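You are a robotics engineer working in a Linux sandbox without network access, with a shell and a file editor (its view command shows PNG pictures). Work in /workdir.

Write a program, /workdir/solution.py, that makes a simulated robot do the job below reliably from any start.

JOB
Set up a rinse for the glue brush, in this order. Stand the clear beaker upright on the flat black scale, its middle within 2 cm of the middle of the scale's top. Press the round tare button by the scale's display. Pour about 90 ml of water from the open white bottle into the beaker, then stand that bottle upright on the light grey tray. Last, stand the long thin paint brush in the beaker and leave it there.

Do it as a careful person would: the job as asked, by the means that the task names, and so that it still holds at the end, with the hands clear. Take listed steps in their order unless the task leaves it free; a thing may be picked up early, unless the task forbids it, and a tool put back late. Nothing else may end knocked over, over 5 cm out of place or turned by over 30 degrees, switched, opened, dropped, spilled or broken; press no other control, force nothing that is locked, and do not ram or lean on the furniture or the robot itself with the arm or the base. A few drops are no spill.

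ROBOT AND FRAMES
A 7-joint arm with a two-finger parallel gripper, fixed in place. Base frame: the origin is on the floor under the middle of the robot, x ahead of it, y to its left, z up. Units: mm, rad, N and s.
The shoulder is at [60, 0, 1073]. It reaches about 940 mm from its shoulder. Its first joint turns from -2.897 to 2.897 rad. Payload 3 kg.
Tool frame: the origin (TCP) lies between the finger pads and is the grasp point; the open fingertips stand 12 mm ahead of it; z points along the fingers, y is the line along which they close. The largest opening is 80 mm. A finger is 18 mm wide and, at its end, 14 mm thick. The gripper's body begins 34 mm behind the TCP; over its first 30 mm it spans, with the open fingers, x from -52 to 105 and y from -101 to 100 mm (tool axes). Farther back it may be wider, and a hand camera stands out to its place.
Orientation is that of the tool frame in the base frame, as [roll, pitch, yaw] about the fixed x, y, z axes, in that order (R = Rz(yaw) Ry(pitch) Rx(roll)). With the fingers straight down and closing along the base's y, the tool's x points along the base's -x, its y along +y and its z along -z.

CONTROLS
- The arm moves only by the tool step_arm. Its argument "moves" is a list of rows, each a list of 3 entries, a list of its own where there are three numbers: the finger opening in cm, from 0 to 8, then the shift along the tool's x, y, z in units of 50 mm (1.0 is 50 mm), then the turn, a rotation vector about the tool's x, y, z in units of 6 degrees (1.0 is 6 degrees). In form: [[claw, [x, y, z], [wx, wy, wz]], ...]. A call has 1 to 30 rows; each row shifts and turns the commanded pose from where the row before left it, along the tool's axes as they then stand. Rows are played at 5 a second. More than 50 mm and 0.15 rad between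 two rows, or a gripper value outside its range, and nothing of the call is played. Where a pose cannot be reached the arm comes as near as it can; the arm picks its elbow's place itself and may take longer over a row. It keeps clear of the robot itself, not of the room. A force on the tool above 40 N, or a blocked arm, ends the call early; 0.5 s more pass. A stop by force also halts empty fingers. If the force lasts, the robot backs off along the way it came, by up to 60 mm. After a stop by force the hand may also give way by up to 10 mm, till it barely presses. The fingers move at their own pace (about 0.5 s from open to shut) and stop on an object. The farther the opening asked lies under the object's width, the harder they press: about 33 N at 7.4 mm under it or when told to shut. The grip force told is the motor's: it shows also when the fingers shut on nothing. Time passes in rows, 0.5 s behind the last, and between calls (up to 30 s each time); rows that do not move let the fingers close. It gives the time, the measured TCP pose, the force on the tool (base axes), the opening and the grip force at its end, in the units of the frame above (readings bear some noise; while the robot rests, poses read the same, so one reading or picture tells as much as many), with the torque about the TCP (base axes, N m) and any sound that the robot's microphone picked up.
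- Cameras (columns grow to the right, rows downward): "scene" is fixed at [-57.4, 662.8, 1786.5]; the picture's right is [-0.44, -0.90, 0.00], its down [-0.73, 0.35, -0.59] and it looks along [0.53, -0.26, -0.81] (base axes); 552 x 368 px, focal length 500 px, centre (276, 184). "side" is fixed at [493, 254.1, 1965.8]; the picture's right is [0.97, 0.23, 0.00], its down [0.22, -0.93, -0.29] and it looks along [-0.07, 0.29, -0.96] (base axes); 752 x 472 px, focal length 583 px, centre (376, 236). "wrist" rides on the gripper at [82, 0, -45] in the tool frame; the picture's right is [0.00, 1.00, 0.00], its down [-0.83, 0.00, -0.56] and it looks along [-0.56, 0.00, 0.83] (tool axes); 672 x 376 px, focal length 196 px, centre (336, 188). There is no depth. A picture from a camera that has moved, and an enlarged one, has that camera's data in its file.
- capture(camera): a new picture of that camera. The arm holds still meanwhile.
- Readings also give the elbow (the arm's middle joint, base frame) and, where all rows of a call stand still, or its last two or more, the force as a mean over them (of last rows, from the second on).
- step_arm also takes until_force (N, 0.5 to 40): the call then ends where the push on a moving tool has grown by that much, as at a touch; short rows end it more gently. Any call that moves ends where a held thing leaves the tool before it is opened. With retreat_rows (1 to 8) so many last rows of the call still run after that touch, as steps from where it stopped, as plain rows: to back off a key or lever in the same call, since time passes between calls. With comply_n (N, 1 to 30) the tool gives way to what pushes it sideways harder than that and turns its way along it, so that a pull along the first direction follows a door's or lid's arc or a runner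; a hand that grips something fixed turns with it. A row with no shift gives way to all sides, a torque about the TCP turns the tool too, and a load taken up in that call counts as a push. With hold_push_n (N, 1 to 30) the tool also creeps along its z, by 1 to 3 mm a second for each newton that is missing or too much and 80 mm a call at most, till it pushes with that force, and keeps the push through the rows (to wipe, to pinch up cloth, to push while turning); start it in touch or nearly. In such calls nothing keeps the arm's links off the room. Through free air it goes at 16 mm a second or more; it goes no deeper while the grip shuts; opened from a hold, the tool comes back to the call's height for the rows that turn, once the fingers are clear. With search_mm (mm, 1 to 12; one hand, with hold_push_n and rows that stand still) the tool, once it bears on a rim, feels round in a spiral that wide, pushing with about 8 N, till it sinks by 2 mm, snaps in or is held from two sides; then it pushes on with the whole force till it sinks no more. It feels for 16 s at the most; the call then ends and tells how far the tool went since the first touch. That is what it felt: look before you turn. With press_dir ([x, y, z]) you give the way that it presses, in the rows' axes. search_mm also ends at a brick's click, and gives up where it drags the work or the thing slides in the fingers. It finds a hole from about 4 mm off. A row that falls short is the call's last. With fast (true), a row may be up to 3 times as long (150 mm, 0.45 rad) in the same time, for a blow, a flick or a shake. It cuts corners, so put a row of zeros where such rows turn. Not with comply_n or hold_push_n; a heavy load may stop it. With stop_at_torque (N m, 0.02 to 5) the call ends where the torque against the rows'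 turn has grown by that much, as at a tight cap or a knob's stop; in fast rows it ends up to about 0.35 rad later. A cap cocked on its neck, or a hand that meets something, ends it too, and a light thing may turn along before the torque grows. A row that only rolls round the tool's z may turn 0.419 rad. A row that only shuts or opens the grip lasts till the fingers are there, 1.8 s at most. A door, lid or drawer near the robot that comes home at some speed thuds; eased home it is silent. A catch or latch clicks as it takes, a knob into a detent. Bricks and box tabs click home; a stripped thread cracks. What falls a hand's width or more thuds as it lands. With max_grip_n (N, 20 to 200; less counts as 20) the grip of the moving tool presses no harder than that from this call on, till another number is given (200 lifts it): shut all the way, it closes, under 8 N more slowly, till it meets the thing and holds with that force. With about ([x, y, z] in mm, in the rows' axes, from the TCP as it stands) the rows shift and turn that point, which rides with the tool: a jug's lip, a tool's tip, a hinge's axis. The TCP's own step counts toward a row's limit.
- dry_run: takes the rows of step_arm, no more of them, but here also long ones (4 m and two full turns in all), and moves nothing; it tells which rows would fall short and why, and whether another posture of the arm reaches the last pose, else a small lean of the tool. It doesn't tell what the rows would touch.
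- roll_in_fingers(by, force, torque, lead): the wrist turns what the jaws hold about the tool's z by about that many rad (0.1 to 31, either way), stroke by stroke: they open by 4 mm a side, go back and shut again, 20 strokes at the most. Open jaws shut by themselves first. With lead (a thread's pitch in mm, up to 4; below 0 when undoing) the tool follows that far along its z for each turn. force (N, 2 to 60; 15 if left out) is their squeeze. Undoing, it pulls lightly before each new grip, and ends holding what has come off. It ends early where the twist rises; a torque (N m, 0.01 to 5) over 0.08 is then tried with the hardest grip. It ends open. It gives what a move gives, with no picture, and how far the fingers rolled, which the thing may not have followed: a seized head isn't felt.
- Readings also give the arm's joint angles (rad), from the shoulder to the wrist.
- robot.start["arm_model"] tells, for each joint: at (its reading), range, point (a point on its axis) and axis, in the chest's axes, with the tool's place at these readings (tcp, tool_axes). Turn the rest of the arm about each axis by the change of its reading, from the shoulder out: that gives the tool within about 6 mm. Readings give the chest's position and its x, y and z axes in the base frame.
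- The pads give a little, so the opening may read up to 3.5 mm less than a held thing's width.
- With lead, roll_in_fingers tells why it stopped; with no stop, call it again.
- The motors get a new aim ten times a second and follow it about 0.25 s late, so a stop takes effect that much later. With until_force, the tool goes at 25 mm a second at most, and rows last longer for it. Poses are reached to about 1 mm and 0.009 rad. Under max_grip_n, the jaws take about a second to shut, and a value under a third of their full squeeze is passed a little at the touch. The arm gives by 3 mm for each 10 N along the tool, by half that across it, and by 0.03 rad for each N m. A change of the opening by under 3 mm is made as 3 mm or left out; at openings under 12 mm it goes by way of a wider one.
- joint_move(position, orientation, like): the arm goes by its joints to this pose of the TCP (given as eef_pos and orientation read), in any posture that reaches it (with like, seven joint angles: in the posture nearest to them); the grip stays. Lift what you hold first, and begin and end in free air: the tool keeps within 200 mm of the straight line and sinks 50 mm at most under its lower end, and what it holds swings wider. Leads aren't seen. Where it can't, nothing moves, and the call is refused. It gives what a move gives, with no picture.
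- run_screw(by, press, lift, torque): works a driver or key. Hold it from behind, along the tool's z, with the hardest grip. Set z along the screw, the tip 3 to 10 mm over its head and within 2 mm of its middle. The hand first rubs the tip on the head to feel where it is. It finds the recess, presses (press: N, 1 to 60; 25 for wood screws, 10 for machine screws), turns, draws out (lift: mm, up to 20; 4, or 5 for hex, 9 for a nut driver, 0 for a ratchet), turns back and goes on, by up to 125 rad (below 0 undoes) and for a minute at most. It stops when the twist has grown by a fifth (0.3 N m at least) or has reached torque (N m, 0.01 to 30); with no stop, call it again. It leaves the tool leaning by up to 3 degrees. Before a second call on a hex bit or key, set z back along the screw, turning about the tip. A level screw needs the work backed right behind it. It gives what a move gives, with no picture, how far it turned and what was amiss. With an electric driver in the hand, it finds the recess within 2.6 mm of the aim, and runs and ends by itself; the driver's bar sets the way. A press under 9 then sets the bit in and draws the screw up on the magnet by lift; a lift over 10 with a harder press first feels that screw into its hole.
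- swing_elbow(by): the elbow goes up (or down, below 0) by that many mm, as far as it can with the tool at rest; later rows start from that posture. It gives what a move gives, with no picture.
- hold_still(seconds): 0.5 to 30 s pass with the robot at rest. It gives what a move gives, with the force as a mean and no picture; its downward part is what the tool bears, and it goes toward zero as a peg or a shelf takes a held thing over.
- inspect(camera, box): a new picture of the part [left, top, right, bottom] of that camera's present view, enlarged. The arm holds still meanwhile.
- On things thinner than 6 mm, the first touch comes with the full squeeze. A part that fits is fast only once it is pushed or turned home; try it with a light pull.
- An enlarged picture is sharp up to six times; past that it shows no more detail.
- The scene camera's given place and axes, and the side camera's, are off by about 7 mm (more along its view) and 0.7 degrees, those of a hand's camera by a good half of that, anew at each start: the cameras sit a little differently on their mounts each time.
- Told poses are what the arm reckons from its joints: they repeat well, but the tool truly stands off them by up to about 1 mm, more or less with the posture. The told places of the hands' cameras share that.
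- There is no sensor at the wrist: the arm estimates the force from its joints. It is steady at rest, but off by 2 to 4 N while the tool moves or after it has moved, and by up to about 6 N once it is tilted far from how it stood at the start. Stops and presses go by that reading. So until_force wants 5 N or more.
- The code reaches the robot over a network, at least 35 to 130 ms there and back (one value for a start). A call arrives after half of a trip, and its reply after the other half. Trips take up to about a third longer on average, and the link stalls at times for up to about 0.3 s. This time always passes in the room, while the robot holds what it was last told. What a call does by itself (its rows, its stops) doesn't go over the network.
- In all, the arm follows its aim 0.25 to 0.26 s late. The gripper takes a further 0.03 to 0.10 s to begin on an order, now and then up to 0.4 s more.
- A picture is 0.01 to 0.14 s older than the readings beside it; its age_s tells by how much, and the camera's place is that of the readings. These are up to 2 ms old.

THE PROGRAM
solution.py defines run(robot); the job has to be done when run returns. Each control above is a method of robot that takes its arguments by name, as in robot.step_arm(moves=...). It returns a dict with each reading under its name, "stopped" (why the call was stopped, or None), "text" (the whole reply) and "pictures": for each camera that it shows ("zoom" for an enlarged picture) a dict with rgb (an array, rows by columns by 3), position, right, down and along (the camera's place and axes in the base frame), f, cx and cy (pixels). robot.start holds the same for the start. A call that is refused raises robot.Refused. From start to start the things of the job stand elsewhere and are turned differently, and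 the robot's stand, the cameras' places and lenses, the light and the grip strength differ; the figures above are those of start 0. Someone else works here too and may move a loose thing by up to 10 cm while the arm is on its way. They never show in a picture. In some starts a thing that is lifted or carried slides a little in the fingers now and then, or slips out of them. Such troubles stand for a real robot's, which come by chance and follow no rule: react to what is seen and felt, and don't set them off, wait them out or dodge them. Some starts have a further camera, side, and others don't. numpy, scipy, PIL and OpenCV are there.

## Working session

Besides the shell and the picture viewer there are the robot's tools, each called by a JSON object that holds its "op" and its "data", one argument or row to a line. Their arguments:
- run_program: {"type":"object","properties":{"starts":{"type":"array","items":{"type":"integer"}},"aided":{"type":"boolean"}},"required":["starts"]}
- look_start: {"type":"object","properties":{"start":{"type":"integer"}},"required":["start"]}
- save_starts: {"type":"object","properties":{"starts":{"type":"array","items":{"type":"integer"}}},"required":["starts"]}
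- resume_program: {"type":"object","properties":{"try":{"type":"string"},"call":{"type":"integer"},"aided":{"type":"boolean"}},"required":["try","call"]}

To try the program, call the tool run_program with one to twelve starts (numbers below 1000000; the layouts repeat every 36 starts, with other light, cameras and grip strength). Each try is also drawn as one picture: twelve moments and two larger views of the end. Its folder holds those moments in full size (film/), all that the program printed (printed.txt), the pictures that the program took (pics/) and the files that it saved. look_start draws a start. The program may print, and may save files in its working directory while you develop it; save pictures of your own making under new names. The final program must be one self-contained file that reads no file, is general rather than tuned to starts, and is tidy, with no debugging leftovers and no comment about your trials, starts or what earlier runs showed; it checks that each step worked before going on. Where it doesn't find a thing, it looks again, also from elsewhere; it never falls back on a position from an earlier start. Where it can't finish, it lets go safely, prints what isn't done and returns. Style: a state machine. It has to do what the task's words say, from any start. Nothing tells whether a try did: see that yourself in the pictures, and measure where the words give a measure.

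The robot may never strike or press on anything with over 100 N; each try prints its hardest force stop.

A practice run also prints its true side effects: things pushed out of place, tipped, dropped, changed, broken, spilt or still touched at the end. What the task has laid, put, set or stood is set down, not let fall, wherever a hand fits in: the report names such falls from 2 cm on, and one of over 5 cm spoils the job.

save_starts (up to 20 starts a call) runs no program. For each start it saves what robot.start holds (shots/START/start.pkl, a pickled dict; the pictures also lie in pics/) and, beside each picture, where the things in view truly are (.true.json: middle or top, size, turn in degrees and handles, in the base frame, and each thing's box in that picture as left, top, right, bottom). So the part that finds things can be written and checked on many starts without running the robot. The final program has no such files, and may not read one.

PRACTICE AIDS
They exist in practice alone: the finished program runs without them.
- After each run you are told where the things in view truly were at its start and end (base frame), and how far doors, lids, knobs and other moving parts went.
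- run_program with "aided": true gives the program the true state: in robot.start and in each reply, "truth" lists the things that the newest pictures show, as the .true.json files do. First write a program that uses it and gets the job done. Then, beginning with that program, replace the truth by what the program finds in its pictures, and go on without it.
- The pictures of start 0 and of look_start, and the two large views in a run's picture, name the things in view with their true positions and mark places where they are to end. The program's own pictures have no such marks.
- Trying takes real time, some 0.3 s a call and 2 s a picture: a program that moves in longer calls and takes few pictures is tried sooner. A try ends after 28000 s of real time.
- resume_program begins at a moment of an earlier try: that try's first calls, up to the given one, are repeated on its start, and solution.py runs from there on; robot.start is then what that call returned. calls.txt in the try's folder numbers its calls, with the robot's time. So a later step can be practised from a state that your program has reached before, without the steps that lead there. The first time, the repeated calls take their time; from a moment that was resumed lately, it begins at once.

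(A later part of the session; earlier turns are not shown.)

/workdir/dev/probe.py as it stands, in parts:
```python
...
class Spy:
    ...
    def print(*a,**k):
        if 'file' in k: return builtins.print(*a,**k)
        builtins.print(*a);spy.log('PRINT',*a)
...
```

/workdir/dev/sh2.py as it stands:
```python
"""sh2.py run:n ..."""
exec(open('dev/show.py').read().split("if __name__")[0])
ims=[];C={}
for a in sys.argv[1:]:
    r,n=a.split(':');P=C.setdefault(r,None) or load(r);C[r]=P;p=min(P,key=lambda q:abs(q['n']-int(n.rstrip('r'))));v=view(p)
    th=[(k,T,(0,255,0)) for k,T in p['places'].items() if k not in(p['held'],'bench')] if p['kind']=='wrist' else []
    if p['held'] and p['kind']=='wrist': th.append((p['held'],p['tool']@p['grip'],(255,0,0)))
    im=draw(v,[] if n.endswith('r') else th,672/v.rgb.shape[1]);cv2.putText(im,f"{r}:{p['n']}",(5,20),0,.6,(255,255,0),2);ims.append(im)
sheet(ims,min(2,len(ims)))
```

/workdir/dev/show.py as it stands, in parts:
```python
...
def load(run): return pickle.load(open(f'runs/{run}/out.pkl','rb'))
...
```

{"op": "run_program", "data": {
  "starts": [32,0,13,14,27,28,30,9],
  "aided": true
}}

```text
start 32: the program crashed; ended at 309 s after 220 calls; force stops 0; side effects: brush is still touched; picture: runs/018_start32/film.png
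truly, at the start (base frame, mm): beaker middle [520.0, 507.0, 938.0], turned -138.0 degrees; bench scale middle [770.0, 306.0, 909.0], turned -57.0 degrees; bench scale tare button middle [728.0, 213.0, 919.0], slid to -0.0 (shut 0.0, open 2.0); rinse water bottle middle [521.0, 134.0, 974.0], turned -124.0 degrees; parts tray middle [236.0, 593.0, 905.0], turned 24.0 degrees; small paint brush middle [354.0, 466.0, 905.0], turned -134.0 degrees; lid middle [587.0, 92.0, 908.0], turned -45.0 degrees
truly, at the end (base frame, mm): beaker middle [768.0, 306.0, 956.0], turned -160.0 degrees; bench scale middle [770.0, 306.0, 909.0], turned -57.0 degrees; bench scale tare button middle [728.0, 213.0, 919.0], slid to -0.0 (shut 0.0, open 2.0); rinse water bottle middle [235.0, 594.0, 981.0], turned -85.0 degrees; parts tray middle [236.0, 593.0, 905.0], turned 24.0 degrees; small paint brush middle [354.0, 466.0, 945.0], turned -135.0 degrees; red emergency stop button middle [355.0, 632.0, 965.0], slid to 0.0 (shut 0.0, open 6.0); main switch middle [404.0, 666.0, 954.0], turned to 90.0 degrees (shut 0.0, open 90.0); blue reset button middle [302.0, 692.0, 950.0], slid to -0.0 (shut 0.0, open 3.0); conveyor switch middle [362.0, 709.0, 954.0], turned to 0.0 degrees (shut 0.0, open 70.0); curing drawer middle [619.0, 598.0, 927.0], slid to 0.0 (shut 0.0, open 115.0); black camera button middle [267.0, 727.0, 950.0], slid to -0.0 (shut 0.0, open 3.0); cure time dial middle [594.0, 637.0, 1019.0], turned to 0.0 degrees (shut 0.0, open 110.0); transfer switch middle [319.0, 751.0, 954.0], turned to 0.0 degrees (shut 0.0, open 70.0); lid middle [531.0, 729.0, 945.0], turned -46.0 degrees; sample jar middle [531.0, 729.0, 924.0], turned -46.0 degrees
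truly, parts that move: bench scale tare button slides from 0 (shut) to 2 (open) mm: -0 at the start, -0 to 1.4 on the way, -0 at the end; purple start button slides from 0 (shut) to 3 (open) mm: -0 at the start, -0 to -0 on the way, -0 at the end; cure time dial turns from 0 (shut) to 110 (open) degrees: 0 at the start, 0 to 0 on the way, 0 at the end; red emergency stop button slides from 0 (shut) to 6 (open) mm: 0 at the start, 0 to 0 on the way, 0 at the end; main switch turns from 0 (shut) to 90 (open) degrees: 90 at the start, 90 to 90 on the way, 90 at the end; curing drawer slides from 0 (shut) to 115 (open) mm: 0 at the start, 0 to 0 on the way, 0 at the end; conveyor switch turns from 0 (shut) to 70 (open) degrees: 0 at the start, 0 to 0 on the way, 0 at the end; blue reset button slides from 0 (shut) to 3 (open) mm: -0 at the start, -0 to -0 on the way, -0 at the end
poured 91.5 g
Traceback (most recent call last):
  File "solution.py", line 1720, in run
    try: job.run()
         ~~~~~~~^^
  File "solution.py", line 1429, in run
    state = state()
  File "solution.py", line 1681, in g
    spy.state=name;spy.log('STATE',name,f'cpu {time.process_time()-t0:.0f}');r=f(self,*a)
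                                                                               ~^^^^^^^^^
  File "solution.py", line 1539, in place_brush
    self.carry(way, partial(self.watch, "beaker"))
    ~~~~~~~~~~^^^^^^^^^^^^^^^^^^^^^^^^^^^^^^^^^^^^
  File "solution.py", line 1357, in carry
    look()
    ~~~~^^
  File "solution.py", line 1697, in g
    try: return F(self,*a)
                ~^^^^^^^^^
  File "solution.py", line 1290, in watch
    view = self.check_hold() if self.hold else self.eye.look()
           ~~~~~~~~~~~~~~~^^
  File "solution.py", line 1285, in check_hold
    self.hold.follow(view, self.hand.pose)
    ~~~~~~~~~~~~~~~~^^^^^^^^^^^^^^^^^^^^^^
  File "solution.py", line 1709, in follow
    g0=self.grip;H(self,view,tool)
                 ~^^^^^^^^^^^^^^^^
  File "solution.py", line 864, in follow
    match, _ = self.reduced(view, tool).match(tool @ grips, self.edges)
               ~~~~~~~~~~~~~~~~~~~~~~~~~~~~~~^^^^^^^^^^^^^^^^^^^^^^^^^^
  File "solution.py", line 556, in match
    found, _, clear = self.read(pixels)
                      ~~~~~~~~~^^^^^^^^
  File "solution.py", line 549, in read
    cues, clear = self.sample(self.cues, pixels).view(np.complex64), self.sample(self.clear, pixels)
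                  ~~~~~~~~~~~^^^^^^^^^^^^^^^^^^^
  File "solution.py", line 523, in sample
    return cv2.remap(image, (pixels.real - 0.5).astype(np.float32), (pixels.imag - 0.5).astype(np.float32),
           ~~~~~~~~~^^^^^^^^^^^^^^^^^^^^^^^^^^^^^^^^^^^^^^^^^^^^^^^^^^^^^^^^^^^^^^^^^^^^^^^^^^^^^^^^^^^^^^^
cv2.error: OpenCV(4.12.0) /io/opencv/modules/imgproc/src/imgwarp.cpp:1703: error: (-215:Assertion failed) !_map1.empty() in function 'remap'

start 0: the program ran to its end; ended at 387 s after 288 calls; force stops 0; side effects: none; picture: runs/018_start0/film.png
truly, at the start (base frame, mm): beaker middle [431.0, 718.0, 938.0], turned 135.0 degrees; bench scale middle [653.0, 418.0, 909.0], turned -32.0 degrees; bench scale tare button middle [653.0, 316.0, 919.0], slid to -0.0 (shut 0.0, open 2.0); rinse water bottle middle [469.0, 296.0, 974.0], turned 128.0 degrees; parts tray middle [349.0, 581.0, 905.0], turned 124.0 degrees; small paint brush middle [303.0, 404.0, 905.0], turned 147.0 degrees; lid middle [552.0, 198.0, 908.0], turned -45.0 degrees
truly, at the end (base frame, mm): beaker middle [653.0, 418.0, 956.0], turned 94.0 degrees; bench scale middle [653.0, 418.0, 909.0], turned -32.0 degrees; bench scale tare button middle [653.0, 316.0, 919.0], slid to -0.0 (shut 0.0, open 2.0); rinse water bottle middle [351.0, 581.0, 981.0], turned 165.0 degrees; parts tray middle [349.0, 581.0, 905.0], turned 124.0 degrees; small paint brush middle [676.0, 391.0, 1018.0], turned 130.0 degrees; lid middle [552.0, 198.0, 908.0], turned -45.0 degrees; purple start button middle [622.0, 679.0, 1015.0], slid to -0.0 (shut 0.0, open 3.0)
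truly, parts that move: bench scale tare button slides from 0 (shut) to 2 (open) mm: -0 at the start, -0 to 1.4 on the way, -0 at the end; purple start button slides from 0 (shut) to 3 (open) mm: -0 at the start, -0 to -0 on the way, -0 at the end; cure time dial turns from 0 (shut) to 110 (open) degrees: 0 at the start, 0 to 0 on the way, 0 at the end; red emergency stop button slides from 0 (shut) to 6 (open) mm: 0 at the start, 0 to 0 on the way, 0 at the end; main switch turns from 0 (shut) to 90 (open) degrees: 90 at the start, 90 to 90 on the way, 90 at the end; blue reset button slides from 0 (shut) to 3 (open) mm: -0 at the start, -0 to -0 on the way, -0 at the end; conveyor switch turns from 0 (shut) to 70 (open) degrees: 0 at the start, 0 to 0 on the way, 0 at the end; curing drawer slides from 0 (shut) to 115 (open) mm: 0 at the start, 0 to 0 on the way, 0 at the end
tare: the display shows 30.0 after the tare
poured 93.1 g
all done

start 13: the program ran to its end; ended at 344 s after 283 calls; force stops 0; side effects: none; picture: runs/018_start13/film.png
truly, at the start (base frame, mm): beaker middle [567.0, 567.0, 938.0], turned 40.0 degrees; bench scale middle [749.0, 264.0, 909.0], turned -2.0 degrees; bench scale tare button middle [800.0, 176.0, 919.0], slid to -0.0 (shut 0.0, open 2.0); rinse water bottle middle [384.0, 486.0, 974.0], turned -27.0 degrees; parts tray middle [307.0, 593.0, 905.0], turned 95.0 degrees; small paint brush middle [126.0, 629.0, 905.0], turned -145.0 degrees
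truly, at the end (base frame, mm): beaker middle [746.0, 265.0, 956.0], turned 1.0 degrees; bench scale middle [749.0, 264.0, 909.0], turned -2.0 degrees; bench scale tare button middle [800.0, 176.0, 919.0], slid to -0.0 (shut 0.0, open 2.0); rinse water bottle middle [307.0, 593.0, 981.0], turned -7.0 degrees; parts tray middle [307.0, 593.0, 905.0], turned 95.0 degrees; small paint brush middle [756.0, 230.0, 1018.0], turned 109.0 degrees; lid middle [622.0, 128.0, 908.0], turned -45.0 degrees
truly, parts that move: bench scale tare button slides from 0 (shut) to 2 (open) mm: -0 at the start, -0 to 2 on the way, -0 at the end; purple start button slides from 0 (shut) to 3 (open) mm: -0 at the start, -0 to -0 on the way, -0 at the end; red emergency stop button slides from 0 (shut) to 6 (open) mm: 0 at the start, 0 to 0 on the way, 0 at the end; cure time dial turns from 0 (shut) to 110 (open) degrees: 0 at the start, 0 to 0 on the way, 0 at the end; main switch turns from 0 (shut) to 90 (open) degrees: 90 at the start, 90 to 90 on the way, 90 at the end; curing drawer slides from 0 (shut) to 115 (open) mm: -0 at the start, -0 to -0 on the way, -0 at the end; conveyor switch turns from 0 (shut) to 70 (open) degrees: 0 at the start, 0 to 0 on the way, 0 at the end; blue reset button slides from 0 (shut) to 3 (open) mm: -0 at the start, -0 to -0 on the way, -0 at the end
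poured 91.6 g
all done

start 14: the program ran to its end; ended at 404 s after 169 calls; force stops 0; side effects: none; picture: runs/018_start14/film.png
truly, at the start (base frame, mm): beaker middle [411.0, 678.0, 938.0], turned -44.0 degrees; bench scale middle [714.0, 382.0, 909.0], turned -19.0 degrees; bench scale tare button middle [739.0, 283.0, 919.0], slid to -0.0 (shut 0.0, open 2.0); rinse water bottle middle [446.0, 306.0, 974.0], turned 86.0 degrees; parts tray middle [292.0, 499.0, 905.0], turned -66.0 degrees; small paint brush middle [92.0, 561.0, 905.0], turned 139.0 degrees
truly, at the end (base frame, mm): beaker middle [543.0, 504.0, 938.0], turned -42.0 degrees; bench scale middle [714.0, 382.0, 909.0], turned -19.0 degrees; bench scale tare button middle [739.0, 283.0, 919.0], slid to -0.0 (shut 0.0, open 2.0); rinse water bottle middle [446.0, 306.0, 974.0], turned 86.0 degrees; parts tray middle [292.0, 499.0, 905.0], turned -66.0 degrees; small paint brush middle [92.0, 561.0, 905.0], turned 139.0 degrees; purple start button middle [587.0, 644.0, 1015.0], slid to -0.0 (shut 0.0, open 3.0); cure time dial middle [523.0, 707.0, 1019.0], turned to 0.0 degrees (shut 0.0, open 110.0); red emergency stop button middle [285.0, 702.0, 965.0], slid to 0.0 (shut 0.0, open 6.0); main switch middle [333.0, 737.0, 954.0], turned to 90.0 degrees (shut 0.0, open 90.0); curing drawer middle [548.0, 669.0, 927.0], slid to -0.0 (shut 0.0, open 115.0); conveyor switch middle [291.0, 779.0, 954.0], turned to 0.0 degrees (shut 0.0, open 70.0); blue reset button middle [232.0, 762.0, 950.0], slid to -0.0 (shut 0.0, open 3.0); lid middle [510.0, 806.0, 945.0], turned -46.0 degrees
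truly, parts that move: bench scale tare button slides from 0 (shut) to 2 (open) mm: -0 at the start, -0 to -0 on the way, -0 at the end; purple start button slides from 0 (shut) to 3 (open) mm: -0 at the start, -0 to -0 on the way, -0 at the end; cure time dial turns from 0 (shut) to 110 (open) degrees: 0 at the start, 0 to 0 on the way, 0 at the end; red emergency stop button slides from 0 (shut) to 6 (open) mm: 0 at the start, 0 to 0 on the way, 0 at the end; curing drawer slides from 0 (shut) to 115 (open) mm: 0 at the start, 0 to 0 on the way, -0 at the end; main switch turns from 0 (shut) to 90 (open) degrees: 90 at the start, 90 to 90 on the way, 90 at the end; conveyor switch turns from 0 (shut) to 70 (open) degrees: 0 at the start, 0 to 0 on the way, 0 at the end; blue reset button slides from 0 (shut) to 3 (open) mm: -0 at the start, -0 to -0 on the way, -0 at the end
place_beaker: the arm stopped short (stopped in row 3: the held thing left the tool; the commanded pose is now the measured one)
take_beaker: the beaker isn't where it was
take_beaker: the beaker isn't where it was
take_beaker: the beaker isn't where it was
take_beaker: the beaker isn't where it was
take_beaker: the beaker isn't where it was
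take_beaker: the beaker isn't where it was
not done: the beaker on the scale, the tare, the water, the bottle on the tray, the brush in the beaker

start 27: the program crashed; ended at 406 s after 278 calls; force stops 0; side effects: brush is still touched; picture: runs/018_start27/film.png
truly, at the start (base frame, mm): beaker middle [356.0, 365.0, 938.0], turned -34.0 degrees; bench scale middle [705.0, 418.0, 909.0], turned -28.0 degrees; bench scale tare button middle [713.0, 316.0, 919.0], slid to -0.0 (shut 0.0, open 2.0); rinse water bottle middle [478.0, 424.0, 974.0], turned 41.0 degrees; parts tray middle [332.0, 544.0, 905.0], turned -45.0 degrees; small paint brush middle [173.0, 524.0, 905.0], turned 169.0 degrees; lid middle [552.0, 127.0, 908.0], turned -45.0 degrees
truly, at the end (base frame, mm): beaker middle [708.0, 417.0, 956.0], turned -64.0 degrees; bench scale middle [705.0, 418.0, 909.0], turned -28.0 degrees; bench scale tare button middle [713.0, 316.0, 919.0], slid to -0.0 (shut 0.0, open 2.0); rinse water bottle middle [331.0, 544.0, 981.0], turned 55.0 degrees; parts tray middle [332.0, 544.0, 905.0], turned -45.0 degrees; small paint brush middle [209.0, 462.0, 950.0], turned 179.0 degrees; red emergency stop button middle [320.0, 667.0, 965.0], slid to 0.0 (shut 0.0, open 6.0); blue reset button middle [267.0, 727.0, 950.0], slid to -0.0 (shut 0.0, open 3.0); main switch middle [369.0, 701.0, 954.0], turned to 90.0 degrees (shut 0.0, open 90.0); conveyor switch middle [327.0, 744.0, 954.0], turned to 0.0 degrees (shut 0.0, open 70.0); top right drawer middle [456.0, 361.0, 748.0], slid to 0.0 (shut 0.0, open 360.0); transfer switch middle [284.0, 786.0, 954.0], turned to 0.0 degrees (shut 0.0, open 70.0); glue dose dial middle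 [242.0, 829.0, 954.0], turned to 55.0 degrees (shut 0.0, open 110.0); curing drawer middle [584.0, 633.0, 927.0], slid to 0.0 (shut 0.0, open 115.0); cure time dial middle [559.0, 672.0, 1019.0], turned to 0.0 degrees (shut 0.0, open 110.0); purple start button middle [622.0, 608.0, 1015.0], slid to -0.0 (shut 0.0, open 3.0)
truly, parts that move: bench scale tare button slides from 0 (shut) to 2 (open) mm: -0 at the start, -0 to 1.5 on the way, -0 at the end; purple start button slides from 0 (shut) to 3 (open) mm: -0 at the start, -0 to -0 on the way, -0 at the end; cure time dial turns from 0 (shut) to 110 (open) degrees: 0 at the start, 0 to 0 on the way, 0 at the end; curing drawer slides from 0 (shut) to 115 (open) mm: 0 at the start, 0 to 0 on the way, 0 at the end; red emergency stop button slides from 0 (shut) to 6 (open) mm: 0 at the start, 0 to 0 on the way, 0 at the end; main switch turns from 0 (shut) to 90 (open) degrees: 90 at the start, 90 to 90 on the way, 90 at the end; conveyor switch turns from 0 (shut) to 70 (open) degrees: 0 at the start, 0 to 0 on the way, 0 at the end; blue reset button slides from 0 (shut) to 3 (open) mm: -0 at the start, -0 to -0 on the way, -0 at the end
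pour: the arm stopped short (stopped in row 3: the held thing left the tool; the commanded pose is now the measured one)
poured 90.5 g
take_brush: the brush isn't where it was
Traceback (most recent call last):
  File "solution.py", line 1720, in run
    try: job.run()
         ~~~~~~~^^
  File "solution.py", line 1429, in run
    state = state()
  File "solution.py", line 1681, in g
    spy.state=name;spy.log('STATE',name,f'cpu {time.process_time()-t0:.0f}');r=f(self,*a)
                                                                               ~^^^^^^^^^
  File "solution.py", line 1539, in place_brush
    self.carry(way, partial(self.watch, "beaker"))
    ~~~~~~~~~~^^^^^^^^^^^^^^^^^^^^^^^^^^^^^^^^^^^^
  File "solution.py", line 1357, in carry
    look()
    ~~~~^^
  File "solution.py", line 1697, in g
    try: return F(self,*a)
                ~^^^^^^^^^
  File "solution.py", line 1290, in watch
    view = self.check_hold() if self.hold else self.eye.look()
           ~~~~~~~~~~~~~~~^^
  File "solution.py", line 1285, in check_hold
    self.hold.follow(view, self.hand.pose)
    ~~~~~~~~~~~~~~~~^^^^^^^^^^^^^^^^^^^^^^
  File "solution.py", line 1709, in follow
    g0=self.grip;H(self,view,tool)
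                 ~^^^^^^^^^^^^^^^^
  File "solution.py", line 864, in follow
    match, _ = self.reduced(view, tool).match(tool @ grips, self.edges)
               ~~~~~~~~~~~~~~~~~~~~~~~~~~~~~~^^^^^^^^^^^^^^^^^^^^^^^^^^
  File "solution.py", line 556, in match
    found, _, clear = self.read(pixels)
                      ~~~~~~~~~^^^^^^^^
  File "solution.py", line 549, in read
    cues, clear = self.sample(self.cues, pixels).view(np.complex64), self.sample(self.clear, pixels)
                  ~~~~~~~~~~~^^^^^^^^^^^^^^^^^^^
  File "solution.py", line 523, in sample
    return cv2.remap(image, (pixels.real - 0.5).astype(np.float32), (pixels.imag - 0.5).astype(np.float32),
           ~~~~~~~~~^^^^^^^^^^^^^^^^^^^^^^^^^^^^^^^^^^^^^^^^^^^^^^^^^^^^^^^^^^^^^^^^^^^^^^^^^^^^^^^^^^^^^^^
cv2.error: OpenCV(4.12.0) /io/opencv/modules/imgproc/src/imgwarp.cpp:1703: error: (-215:Assertion failed) !_map1.empty() in function 'remap'

start 28: the program ran to its end; ended at 351 s after 273 calls; force stops 0; side effects: none; picture: runs/018_start28/film.png
truly, at the start (base frame, mm): beaker middle [377.0, 667.0, 938.0], turned -1.0 degrees; bench scale middle [569.0, 402.0, 909.0], turned -46.0 degrees; bench scale tare button middle [545.0, 303.0, 919.0], slid to -0.0 (shut 0.0, open 2.0); rinse water bottle middle [482.0, 225.0, 974.0], turned 12.0 degrees; parts tray middle [181.0, 404.0, 905.0], turned 34.0 degrees; small paint brush middle [87.0, 605.0, 905.0], turned 64.0 degrees; red emergency stop button middle [250.0, 667.0, 965.0], slid to 0.0 (shut 0.0, open 6.0); main switch middle [298.0, 701.0, 954.0], turned to 90.0 degrees (shut 0.0, open 90.0); cure time dial middle [488.0, 672.0, 1019.0], turned to 0.0 degrees (shut 0.0, open 110.0); blue reset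 button middle [197.0, 727.0, 950.0], slid to -0.0 (shut 0.0, open 3.0); conveyor switch middle [256.0, 744.0, 954.0], turned to 0.0 degrees (shut 0.0, open 70.0); purple start button middle [552.0, 608.0, 1015.0], slid to -0.0 (shut 0.0, open 3.0); black camera button middle [161.0, 762.0, 950.0], slid to -0.0 (shut 0.0, open 3.0); transfer switch middle [214.0, 786.0, 954.0], turned to 0.0 degrees (shut 0.0, open 70.0)
truly, at the end (base frame, mm): beaker middle [572.0, 401.0, 956.0], turned -32.0 degrees; bench scale middle [569.0, 402.0, 909.0], turned -46.0 degrees; bench scale tare button middle [545.0, 303.0, 919.0], slid to -0.0 (shut 0.0, open 2.0); rinse water bottle middle [183.0, 404.0, 981.0], turned 62.0 degrees; parts tray middle [181.0, 404.0, 905.0], turned 34.0 degrees; small paint brush middle [537.0, 409.0, 1018.0], turned -19.0 degrees; purple start button middle [552.0, 608.0, 1015.0], slid to -0.0 (shut 0.0, open 3.0); cure time dial middle [488.0, 672.0, 1019.0], turned to 0.0 degrees (shut 0.0, open 110.0); lid middle [481.0, 127.0, 908.0], turned -45.0 degrees; curing drawer middle [513.0, 633.0, 927.0], slid to 0.0 (shut 0.0, open 115.0)
truly, parts that move: bench scale tare button slides from 0 (shut) to 2 (open) mm: -0 at the start, -0 to 1.5 on the way, -0 at the end; red emergency stop button slides from 0 (shut) to 6 (open) mm: 0 at the start, 0 to 0 on the way, 0 at the end; main switch turns from 0 (shut) to 90 (open) degrees: 90 at the start, 90 to 90 on the way, 90 at the end; cure time dial turns from 0 (shut) to 110 (open) degrees: 0 at the start, 0 to 0 on the way, 0 at the end; blue reset button slides from 0 (shut) to 3 (open) mm: -0 at the start, -0 to -0 on the way, -0 at the end; conveyor switch turns from 0 (shut) to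 70 (open) degrees: 0 at the start, 0 to 0 on the way, 0 at the end; purple start button slides from 0 (shut) to 3 (open) mm: -0 at the start, -0 to -0 on the way, -0 at the end; black camera button slides from 0 (shut) to 3 (open) mm: -0 at the start, -0 to -0 on the way, -0 at the end
poured 88.7 g
place_brush: the arm stopped short (None)
all done

start 30: the program ran to its end; ended at 319 s after 263 calls; force stops 0; side effects: none; picture: runs/018_start30/film.png
truly, at the start (base frame, mm): beaker middle [574.0, 511.0, 938.0], turned -11.0 degrees; bench scale middle [723.0, 352.0, 909.0], turned 2.0 degrees; bench scale tare button middle [781.0, 268.0, 919.0], slid to -0.0 (shut 0.0, open 2.0); rinse water bottle middle [526.0, 262.0, 974.0], turned 129.0 degrees; parts tray middle [133.0, 611.0, 905.0], turned -36.0 degrees; small paint brush middle [156.0, 439.0, 905.0], turned -45.0 degrees; red emergency stop button middle [320.0, 667.0, 965.0], slid to 0.0 (shut 0.0, open 6.0); main switch middle [369.0, 701.0, 954.0], turned to 90.0 degrees (shut 0.0, open 90.0); blue reset button middle [267.0, 727.0, 950.0], slid to -0.0 (shut 0.0, open 3.0)
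truly, at the end (base frame, mm): beaker middle [727.0, 344.0, 956.0], turned -31.0 degrees; bench scale middle [723.0, 352.0, 909.0], turned 2.0 degrees; bench scale tare button middle [781.0, 268.0, 919.0], slid to -0.0 (shut 0.0, open 2.0); rinse water bottle middle [130.0, 609.0, 981.0], turned -165.0 degrees; parts tray middle [133.0, 611.0, 905.0], turned -36.0 degrees; small paint brush middle [715.0, 378.0, 1018.0], turned -71.0 degrees; lid middle [552.0, 127.0, 908.0], turned -45.0 degrees; purple start button middle [622.0, 608.0, 1015.0], slid to -0.0 (shut 0.0, open 3.0); cure time dial middle [559.0, 672.0, 1019.0], turned to 0.0 degrees (shut 0.0, open 110.0)
truly, parts that move: bench scale tare button slides from 0 (shut) to 2 (open) mm: -0 at the start, -0 to 1.5 on the way, -0 at the end; red emergency stop button slides from 0 (shut) to 6 (open) mm: 0 at the start, 0 to 0 on the way, 0 at the end; main switch turns from 0 (shut) to 90 (open) degrees: 90 at the start, 90 to 90 on the way, 90 at the end; blue reset button slides from 0 (shut) to 3 (open) mm: -0 at the start, -0 to -0 on the way, -0 at the end; purple start button slides from 0 (shut) to 3 (open) mm: -0 at the start, -0 to -0 on the way, -0 at the end; cure time dial turns from 0 (shut) to 110 (open) degrees: 0 at the start, 0 to 0 on the way, 0 at the end; curing drawer slides from 0 (shut) to 115 (open) mm: 0 at the start, 0 to 0 on the way, 0 at the end; conveyor switch turns from 0 (shut) to 70 (open) degrees: 0 at the start, 0 to 0 on the way, 0 at the end
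poured 90.8 g
all done

start 9: the program crashed; ended at 288 s after 216 calls; force stops 0; side effects: brush is still touched; picture: runs/018_start9/film.png
truly, at the start (base frame, mm): beaker middle [483.0, 402.0, 938.0], turned -112.0 degrees; bench scale middle [722.0, 402.0, 909.0], turned -53.0 degrees; bench scale tare button middle [686.0, 307.0, 919.0], slid to -0.0 (shut 0.0, open 2.0); rinse water bottle middle [489.0, 207.0, 974.0], turned -146.0 degrees; parts tray middle [341.0, 522.0, 905.0], turned -155.0 degrees; small paint brush middle [110.0, 601.0, 905.0], turned 180.0 degrees; lid middle [552.0, 127.0, 908.0], turned -45.0 degrees
truly, at the end (base frame, mm): beaker middle [721.0, 403.0, 956.0], turned -102.0 degrees; bench scale middle [722.0, 402.0, 909.0], turned -53.0 degrees; bench scale tare button middle [686.0, 307.0, 919.0], slid to -0.0 (shut 0.0, open 2.0); rinse water bottle middle [341.0, 521.0, 981.0], turned -123.0 degrees; parts tray middle [341.0, 522.0, 905.0], turned -155.0 degrees; small paint brush middle [110.0, 600.0, 950.0], turned 179.0 degrees; blue reset button middle [267.0, 727.0, 950.0], slid to -0.0 (shut 0.0, open 3.0); black camera button middle [232.0, 762.0, 950.0], slid to -0.0 (shut 0.0, open 3.0); red emergency stop button middle [320.0, 667.0, 965.0], slid to 0.0 (shut 0.0, open 6.0); white gauge button middle [197.0, 798.0, 950.0], slid to -0.0 (shut 0.0, open 3.0); conveyor switch middle [327.0, 744.0, 954.0], turned to 0.0 degrees (shut 0.0, open 70.0); transfer switch middle [284.0, 786.0, 954.0], turned to 0.0 degrees (shut 0.0, open 70.0); green glue button middle [161.0, 833.0, 950.0], slid to -0.0 (shut 0.0, open 3.0); main switch middle [369.0, 701.0, 954.0], turned to 90.0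 degrees (shut 0.0, open 90.0); glue dose dial middle [242.0, 829.0, 954.0], turned to 55.0 degrees (shut 0.0, open 110.0); cure time dial middle [559.0, 672.0, 1019.0], turned to 0.0 degrees (shut 0.0, open 110.0)
truly, parts that move: bench scale tare button slides from 0 (shut) to 2 (open) mm: -0 at the start, -0 to 1.5 on the way, -0 at the end; purple start button slides from 0 (shut) to 3 (open) mm: -0 at the start, -0 to -0 on the way, -0 at the end; cure time dial turns from 0 (shut) to 110 (open) degrees: 0 at the start, 0 to 0 on the way, 0 at the end; red emergency stop button slides from 0 (shut) to 6 (open) mm: 0 at the start, 0 to 0 on the way, 0 at the end; curing drawer slides from 0 (shut) to 115 (open) mm: 0 at the start, 0 to 0 on the way, 0 at the end; main switch turns from 0 (shut) to 90 (open) degrees: 90 at the start, 90 to 90 on the way, 90 at the end; conveyor switch turns from 0 (shut) to 70 (open) degrees: 0 at the start, 0 to 0 on the way, 0 at the end; blue reset button slides from 0 (shut) to 3 (open) mm: -0 at the start, -0 to -0 on the way, -0 at the end
poured 91.7 g
Traceback (most recent call last):
  File "solution.py", line 1720, in run
    try: job.run()
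         ~~~~~~~^^
  File "solution.py", line 1429, in run
    state = state()
  File "solution.py", line 1681, in g
    spy.state=name;spy.log('STATE',name,f'cpu {time.process_time()-t0:.0f}');r=f(self,*a)
                                                                               ~^^^^^^^^^
  File "solution.py", line 1539, in place_brush
    self.carry(way, partial(self.watch, "beaker"))
    ~~~~~~~~~~^^^^^^^^^^^^^^^^^^^^^^^^^^^^^^^^^^^^
  File "solution.py", line 1357, in carry
    look()
    ~~~~^^
  File "solution.py", line 1697, in g
    try: return F(self,*a)
                ~^^^^^^^^^
  File "solution.py", line 1290, in watch
    view = self.check_hold() if self.hold else self.eye.look()
           ~~~~~~~~~~~~~~~^^
  File "solution.py", line 1285, in check_hold
    self.hold.follow(view, self.hand.pose)
    ~~~~~~~~~~~~~~~~^^^^^^^^^^^^^^^^^^^^^^
  File "solution.py", line 1709, in follow
    g0=self.grip;H(self,view,tool)
                 ~^^^^^^^^^^^^^^^^
  File "solution.py", line 864, in follow
    match, _ = self.reduced(view, tool).match(tool @ grips, self.edges)
               ~~~~~~~~~~~~~~~~~~~~~~~~~~~~~~^^^^^^^^^^^^^^^^^^^^^^^^^^
  File "solution.py", line 556, in match
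    found, _, clear = self.read(pixels)
                      ~~~~~~~~~^^^^^^^^
  File "solution.py", line 549, in read
    cues, clear = self.sample(self.cues, pixels).view(np.complex64), self.sample(self.clear, pixels)
                  ~~~~~~~~~~~^^^^^^^^^^^^^^^^^^^
  File "solution.py", line 523, in sample
    return cv2.remap(image, (pixels.real - 0.5).astype(np.float32), (pixels.imag - 0.5).astype(np.float32),
           ~~~~~~~~~^^^^^^^^^^^^^^^^^^^^^^^^^^^^^^^^^^^^^^^^^^^^^^^^^^^^^^^^^^^^^^^^^^^^^^^^^^^^^^^^^^^^^^^
cv2.error: OpenCV(4.12.0) /io/opencv/modules/imgproc/src/imgwarp.cpp:1703: error: (-215:Assertion failed) !_map1.empty() in function 'remap'
```

```bash
cd /workdir; grep -v 'grams\|watch' runs/018_start14/log.txt | cut -c1-220 | sed -n 10,40p; grep -A8 'STATE take_beaker' runs/018_start14/log.txt | sed -n 10,20p | cut -c1-200; echo; grep -B1 -A6 'STATE tare' runs/018_start0/log.txt | cut -c1-250; echo;  grep -B7 -A3 'PRINT take_brush' runs/018_start27/log.txt | cut -c1-250;grep -B4 -A5 'PRINT pour:' runs/018_start27/log.txt | cut -c1-250; echo; grep -B3 -A5 'PRINT place_brush' runs/018_start28/log.txt | cut -c1-250; grep 'SLIDE\|FOLLOWED\|TRUTH' runs/018*/log.txt | cut -c6-200
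```

```text
[18 44s]   errs beaker [1.  1.2] scale [1.7 0.7] 0.1 bottle [0.7 0.9] tray [ 1.  -0.1] -0.1 brush [-0.   1.9] -0.1 corr [1.4 3.4 6.5]
[18 44s] STATE take_beaker cpu 81
[29 87s] STATE place_beaker cpu 89
[42 100s] TRUE SLIDE beaker [-59.7   9.8  43.6] total [-59.7   9.8  43.6] tilt 0 z 938.0 w 0.0
[42 100s] STOP step_arm stopped in row 3: the held thing left the tool; the commanded pose is now the measured one [570.6, 524.2, 1024.6] [-0.5, 0.2, 2.8] 0.0
[42 100s] PRINT place_beaker: the arm stopped short (stopped in row 3: the held thing left the tool; the commanded pose is now the measured one)
[42 100s] STATE recover cpu 93
[43 101s] TRUE SLIDE beaker [-15.2  -0.2  25.4] total [-74.9   9.7  69. ] tilt 0 z 938.0 w 0.0
[55 116s]   locate  bench 0.47 True
[55 116s]   locate  scale 0.66 True
[55 116s]   locate  tray 0.39 True
[55 116s]   locate  bottle 0.51 True
[55 116s]   find /0.33 beaker
[55 116s]   locate  brush 0.13/0.13 True
[55 116s]   errs beaker [-0.6  0.4] scale [1.7 0.7] 0.1 bottle [0.7 0.9] tray [ 1.  -0.1] -0.1 brush [-0.   1.9] -0.1 corr [1.4 3.4 6.5]
[55 116s] STATE take_beaker cpu 105
[64 153s] PRINT take_beaker: the beaker isn't where it was
[64 153s] STATE recover cpu 123
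[74 169s]   locate  bench 0.49 True
[74 169s]   locate  scale 0.66 True
[74 169s]   locate  tray 0.35 True
[74 169s]   locate  bottle 0.47 True
[74 169s]   locate  beaker 0.02/0.30 True
[74 169s]   locate  brush 0.26 True
[74 169s]   errs beaker [-0.1  0.6] scale [1.7 0.7] 0.1 bottle [0.7 0.9] tray [ 1.  -0.1] -0.1 brush [-0.   1.9] -0.1 corr [1.4 3.4 6.5]
[74 169s] STATE take_beaker cpu 127
[83 200s] PRINT take_beaker: the beaker isn't where it was
[83 200s] STATE recover cpu 148
[93 218s]   locate  bench 0.49 True
[93 218s]   locate  scale 0.66 True
[93 218s]   locate  tray 0.37 True
--
[55 116s] STATE take_beaker cpu 105
[58 138s]   watch  scale 0.67 beaker 0.31 | beaker [-0.6  0.4]
[60 140s]   watch  scale 0.61 beaker 0.26/0.26 | beaker [-0.6  0.4]
[62 146s]   watch  beaker 0.21/0.26 | beaker [-0.6  0.4]
[64 153s]   watch  beaker 0.15/0.27 | beaker [-45.1  64.9]
[64 153s] PRINT take_beaker: the beaker isn't where it was
[64 153s] STATE recover cpu 123
[74 169s]   locate  bench 0.49 True
[74 169s]   locate  scale 0.66 True
--

[54 118s] STOP step_arm stopped in row 13: the force on the tool changed by as much as was asked; the commanded pose now lies on the r [652.6, 419.2, 975.6] [0.9, -1.0, 4.0] 58.0
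[57 121s] STATE tare cpu 95
[61 127s]   watch  scale 0.68 bottle 0.42 brush 0.15 beaker 0.54 | scale [ 0.1 -0.4] -0.3
[62 130s] TRUTH MOVED beaker [653.0, 418.0, 956.0] 85.0 -> [631.0, 369.0, 956.0] 84.0 tilt 0
[63 130s] TRUTH MOVED beaker [631.0, 369.0, 956.0] 84.0 -> [629.0, 366.0, 956.0] 84.0 tilt 0
[63 130s]   watch  scale 0.57 brush 0.16 | scale [ 0.1 -0.4] -0.3
[65 134s] STOP step_arm stopped in row 4: the force on the tool changed by as much as was asked; the commanded pose now lies on the ro [654.7, 315.7, 947.6] [0.8, -2.7, 3.3] 0.0
[67 135s]   grams 30.0 scene 
--
[97 185s] STOP step_arm stopped in row 14: the force on the tool changed by as much as was asked; the commanded pose now lies on the r [653.8, 417.0, 973.4] [0.1, -1.7, 2.6] 58.0
[100 188s] STATE tare cpu 115
[104 195s]   watch  scale 0.71 tray 0.47 bottle 0.56 brush 0.30 beaker 0.59 | scale [ 0.1 -0.4] -0.3
[106 198s]   watch  scale 0.65 tray 0.50 beaker 0.47 | scale [ 0.1 -0.4] -0.3
[108 203s] STOP step_arm stopped in row 12: the force on the tool changed by as much as was asked; the commanded pose now lies on the r [653.6, 314.9, 931.3] [1.0, -3.1, 4.3] 0.0
[108 203s] heard: click
[110 204s]   grams 0.0 scene 
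[110 204s] STATE take_bottle cpu 116

[243 341s]   watch  brush 0.37 | tray [ 1.4 -0.3] -0.6
[244 345s] STOP step_arm stopped in row 12: the force on the tool changed by as much as was asked; the commanded pose now lies on the r [334.8, 543.7, 991.1] [0.6, -1.8, -3.0] 57.6
[247 348s] STATE take_brush cpu 222
[251 360s]   watch  tray 0.27 brush 0.29 bottle 0.48 | brush [ 0.1 -0. ] -0.7
[253 362s]   watch  brush 0.31 | brush [ 0.1 -0. ] -0.7
[254 365s] TRUTH MOVED brush [173.0, 524.0, 905.0] 169.0 -> [209.0, 461.0, 905.0] 178.0 tilt 36
[255 365s]   watch  brush -0.00/0.26 | brush [0.1 0.7] 1.7
[255 365s] PRINT take_brush: the brush isn't where it was
[255 365s] STATE recover cpu 230
[265 379s]   locate  bench 0.47 True
[265 379s]   locate  scale 0.55 True
[88 187s] STATE pour cpu 144
[90 189s]   watch  tray 0.45 brush 0.22 | scale [ 1.9 -0.3] -0.6
[91 192s] TRUE SLIDE bottle [-33.6  -0.1  25.5] total [-33.6  -0.1  25.5] tilt 0 z 974.0 w 44.5
[91 192s] STOP step_arm stopped in row 3: the held thing left the tool; the commanded pose is now the measured one [520.8, 408.1, 1026.2] [0.1, -1.6, 1.0] 44.5
[91 192s] PRINT pour: the arm stopped short (stopped in row 3: the held thing left the tool; the commanded pose is now the measured one)
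[91 192s] STATE recover cpu 146
[92 193s] TRUE SLIDE bottle [-1.9  0.1  1.4] total [-35.4  -0.1  27. ] tilt 0 z 974.0 w 41.8
[92 193s] STOP step_arm stopped in row 3: the force on the tool changed by as much as was asked; the commanded pose now lies on the ro [521.0, 407.6, 1028.5] [-1.0, -0.9, 3.8] 41.8
[104 209s]   locate  bench 0.47 True
[104 209s]   locate  scale 0.65 True

[230 290s]   watch  scale 0.65 | beaker [-0.3 -1.3]
[232 291s]   watch  scale 0.67 beaker 0.28/0.28 | beaker [-0.3 -1.3]
[249 307s] STOP step_arm stopped in row 15: the force on the tool changed by as much as was asked; the commanded pose now lies on the r [552.3, 404.1, 1044.9] [-0.9, -1.1, 2.8] 6.3
[251 310s] PRINT place_brush: the arm stopped short (None)
[251 310s] STATE recover cpu 161
[261 323s]   locate  bench 0.43/0.43 True
[261 323s]   locate  scale 0.69 True
[261 323s]   locate  tray 0.26/0.26 True
[261 323s]   locate  bottle 0.41 True
018_start0/log.txt:[62 130s] TRUTH MOVED beaker [653.0, 418.0, 956.0] 85.0 -> [631.0, 369.0, 956.0] 84.0 tilt 0
018_start0/log.txt:[63 130s] TRUTH MOVED beaker [631.0, 369.0, 956.0] 84.0 -> [629.0, 366.0, 956.0] 84.0 tilt 0
018_start13/log.txt:[251 308s]   FOLLOWED [-2.2 -0.   0. ] 1.5deg err [ 0.2 -2.2  0.5] tilt 1.3/6
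018_start13/log.txt:[253 310s]   FOLLOWED [-1.3 -0.   0.4] 0.0deg err [-0.3 -1.1  1.1] tilt 1.8/7
018_start14/log.txt:[42 100s] TRUE SLIDE beaker [-59.7   9.8  43.6] total [-59.7   9.8  43.6] tilt 0 z 938.0 w 0.0
018_start14/log.txt:[43 101s] TRUE SLIDE beaker [-15.2  -0.2  25.4] total [-74.9   9.7  69. ] tilt 0 z 938.0 w 0.0
018_start27/log.txt:[91 192s] TRUE SLIDE bottle [-33.6  -0.1  25.5] total [-33.6  -0.1  25.5] tilt 0 z 974.0 w 44.5
018_start27/log.txt:[92 193s] TRUE SLIDE bottle [-1.9  0.1  1.4] total [-35.4  -0.1  27. ] tilt 0 z 974.0 w 41.8
018_start27/log.txt:[193 303s] TRUE SLIDE bottle [ 1.2 -0.3  1.9] total [ 1.2 -0.3  1.9] tilt 88 z 1020.0 w 57.6
018_start27/log.txt:[254 365s] TRUTH MOVED brush [173.0, 524.0, 905.0] 169.0 -> [209.0, 461.0, 905.0] 178.0 tilt 36
018_start28/log.txt:[107 178s]   FOLLOWED [ 1.6  0.  -3.2] 0.0deg err [-2.2  0.3 -2.3] tilt 67.6/68
018_start28/log.txt:[184 234s]   FOLLOWED [-0.5  0.  -0.9] 0.0deg err [-0.8  0.2 -1. ] tilt 0.2/0
018_start30/log.txt:[31 94s]   FOLLOWED [1.7 0.  2.7] 1.5deg err [-1.3 -0.5  2.8] tilt 1.4/0
018_start30/log.txt:[35 98s]   FOLLOWED [1.7 0.  2.7] 1.5deg err [-1.4 -0.9  2.4] tilt 2.6/1
018_start30/log.txt:[43 105s]   FOLLOWED [0.2 0.  1. ] 0.0deg err [-1.1  0.8  1. ] tilt 2.0/2
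018_start30/log.txt:[45 106s]   FOLLOWED [-1.6 -0.  -1.6] 0.0deg err [ 0.5  2.3 -1.9] tilt 0.3/0
018_start30/log.txt:[106 179s]   FOLLOWED [ 1.2 -0.   3.9] 1.5deg err [ 2.8 -2.5  0.3] tilt 71.0/73
018_start30/log.txt:[158 213s] TRUE SLIDE bottle [1.1 0.1 2.2] total [1.1 0.1 2.2] tilt 2 z 1039.0 w 57.6
018_start30/log.txt:[161 215s]   FOLLOWED [ 2.7 -0.   0.7] 1.5deg err [ 0.4 -0.1  1. ] tilt 0.2/2
018_start30/log.txt:[207 269s]   FOLLOWED [ 1. -0. -0.] 6.0deg err [-0.6 -0.6  0.8] tilt 6.1/3
018_start30/log.txt:[213 273s]   FOLLOWED [ 0.   0.  -0.1] 0.0deg err [-1.5  1.3  0.3] tilt 6.0/7
018_start30/log.txt:[233 288s]   FOLLOWED [ 2. -0.  0.] 1.5deg err [-0.8  0.7  0.9] tilt 1.3/2
018_start30/log.txt:[237 291s]   FOLLOWED [ 0.2  0.  -1.3] 6.0deg err [-1.4  4.2 -2.1] tilt 21.0/15
018_start30/log.txt:[248 298s] TRUE SLIDE brush [3.1 0.1 0.5] total [3.1 0.1 0.5] tilt 66 z 1071.0 w 6.5
018_start30/log.txt:[249 298s]   FOLLOWED [ 3.2  0.  -0.8] 6.0deg err [-1.2  3.3  0.8] tilt 72.0/66
018_start30/log.txt:[250 302s] TRUTH MOVED beaker [723.0, 352.0, 956.0] -31.0 -> [725.0, 349.0, 956.0] -31.0 tilt 0
018_start30/log.txt:[251 304s] TRUTH MOVED beaker [725.0, 349.0, 956.0] -31.0 -> [727.0, 344.0, 956.0] -31.0 tilt 0
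018_start32/log.txt:[31 91s]   FOLLOWED [-0. -0.  0.] 3.0deg err [0.7 1.6 0.4] tilt 3.0/0
018_start9/log.txt:[105 194s] TRUE SLIDE bottle [-0.8  0.2  2.1] total [-0.8  0.2  2.1] tilt 70 z 1006.0 w 58.4
018_start9/log.txt:[138 213s]   FOLLOWED [2.  0.  3.5] 0.0deg err [-2.1  4.  -1.5] tilt 88.5/89
```

```bash
cd /workdir; python dev/sh2.py 018_start14:64 018_start14:62r 018_start0:61 018_start0:63 018_start9:216 018_start30:249; python - <<'E'
import pickle,numpy as np
for r in ('018_start13','018_start30','016_start4','018_start28'):
    o=[]
    for c in pickle.load(open(f'runs/{r}/calls.pkl','rb')):
        if c['held']=='brush' and c['name']=='step_arm':
            t=c['T']['brush'];f,tp=t['foot_top_z']
            from scipy.spatial.transform import Rotation as R
            M=R.from_euler('xyz',c['orientation']).as_matrix();rel=M.T@(np.array(t['centre'])-c['eef_pos'])
            o.append(f"{c['n']}:{t['tilt']}/{tp-f:.0f}/{np.degrees(np.arcsin(M[2,0])):.0f}/({rel[0]:.0f},{rel[2]:.0f})")
    print(r,*o)
for c in pickle.load(open('runs/018_start28/calls.pkl','rb'))[250:251]: print(c['text'])
E
```

```text
018_start13 212:7/13/25/(9,16) 214:7/12/25/(9,16) 216:7/13/25/(10,15) 218:7/12/25/(10,15) 220:7/12/25/(9,16) 222:7/13/25/(9,15) 224:7/12/25/(10,15) 226:7/12/25/(9,15) 228:7/12/25/(10,16) 230:7/12/25/(9,15) 232:7/12/25/(10,15) 234:6/13/25/(10,16) 236:6/12/25/(9,16) 238:7/12/25/(9,15) 240:7/12/25/(9,15) 242:7/12/25/(9,15) 244:6/11/25/(10,16) 246:6/11/25/(9,15) 248:6/11/25/(9,16) 250:6/11/25/(9,15) 252:7/17/27/(9,15) 254:13/56/14/(10,15) 256:25/103/1/(9,15) 258:38/145/-12/(9,15) 260:51/180/-25/(10,15) 262:63/205/-38/(9,16) 264:72/217/-47/(10,15) 266:72/217/-47/(9,16) 268:72/217/-47/(9,16) 270:72/217/-47/(9,15) 271:61/202/-37/(9,15)
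018_start30 206:3/11/5/(14,9) 208:7/34/-1/(14,10) 210:7/34/-1/(14,9) 212:7/35/-1/(14,10) 214:6/31/-0/(14,10) 216:6/30/0/(14,9) 218:5/28/1/(15,10) 220:4/25/1/(16,9) 222:4/22/2/(16,10) 224:4/21/2/(15,9) 226:3/19/3/(15,10) 228:3/17/4/(15,9) 230:3/14/4/(15,10) 232:3/12/5/(15,9) 234:3/17/4/(15,9) 236:15/68/-10/(15,9) 238:28/115/-23/(15,9) 240:41/154/-35/(15,9) 242:53/186/-48/(15,10) 244:66/210/-61/(15,10) 246:66/210/-61/(14,9) 248:66/210/-61/(17,10) 250:66/210/-61/(17,9) 251:56/192/-51/(17,10)
016_start4 211:1/10/25/(8,16) 213:1/10/25/(7,16) 215:1/10/25/(8,16) 217:1/10/25/(8,15) 219:1/10/25/(8,16) 221:2/12/25/(7,16) 223:1/11/25/(8,16) 225:1/11/25/(8,16) 227:1/11/25/(7,16) 229:1/11/25/(8,16) 231:1/11/25/(8,16) 233:1/11/25/(8,16) 235:1/11/25/(8,16) 237:1/11/25/(8,15) 239:1/12/25/(8,16) 241:2/13/24/(8,16) 243:1/13/24/(8,17) 245:1/14/24/(8,16) 247:1/14/25/(8,16) 249:2/13/25/(9,16) 251:2/13/25/(9,17) 253:2/13/25/(8,16) 255:2/12/25/(9,16) 257:2/13/25/(9,16) 259:2/13/25/(8,17) 261:2/13/25/(9,16) 263:2/12/25/(9,17) 265:2/12/25/(8,16) 267:2/13/25/(8,17) 269:2/10/25/(9,17) 293:8/12/25/(11,16) 295:8/12/25/(11,16) 297:8/12/25/(11,15) 299:8/12/25/(10,15) 301:8/12/25/(11,16) 303:8/12/25/(10,16) 305:8/11/25/(10,17) 307:16/64/11/(10,15) 309:28/113/-3/(11,16) 311:41/155/-16/(11,15) 313:55/189/-30/(11,15) 315:68/212/-43/(11,15) 317:72/218/-47/(11,15) 319:72/217/-47/(11,16) 321:72/217/-47/(11,16) 323:72/217/-47/(11,16) 324:60/200/-38/(11,15)
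018_start28 207:2/10/25/(9,15) 209:2/10/25/(9,15) 211:2/10/25/(9,15) 213:2/10/25/(9,15) 215:2/11/25/(9,15) 217:2/11/25/(9,15) 219:2/11/25/(9,15) 221:2/11/25/(9,15) 223:2/11/25/(8,15) 225:2/10/25/(9,15) 227:2/10/25/(9,15) 229:2/11/25/(9,14) 231:2/11/25/(8,16) 233:14/64/11/(9,15) 235:27/112/-2/(8,15) 237:41/154/-16/(8,15) 239:54/188/-29/(9,15) 241:68/212/-42/(9,15) 243:72/217/-47/(8,15) 245:72/218/-47/(9,15) 247:72/218/-47/(9,15) 249:72/217/-47/(8,15)
t: 310.0
eef_pos: [608.3, 383.1, 1100.2]
orientation: [3.14, 0.819, -0.36]
contact_force: [-1.7, 0.0, 0.9]
moment: [-0.09, -0.21, -0.14]
gripper_width: 40.4
grip_force: 0.1
joint angles: [0.473, 1.04, -0.253, 0.456, 0.867, 2.222, -2.168]
elbow: [348.0, 124.2, 1164.1]
out of reach, approached as far as the arm can: row 5 (row 5: the arm is stretched; short by 10.0 mm and 0.0 rad)
joints allow a turn about the tool's z of: [4.189, -1.571]
chest position: [-0.1, -0.1, 1073.2]
chest axes: [[1.0, -0.0001, 0.0], [0.0001, 1.0, 0.0], [0.0, 0.0, 1.0]]
```

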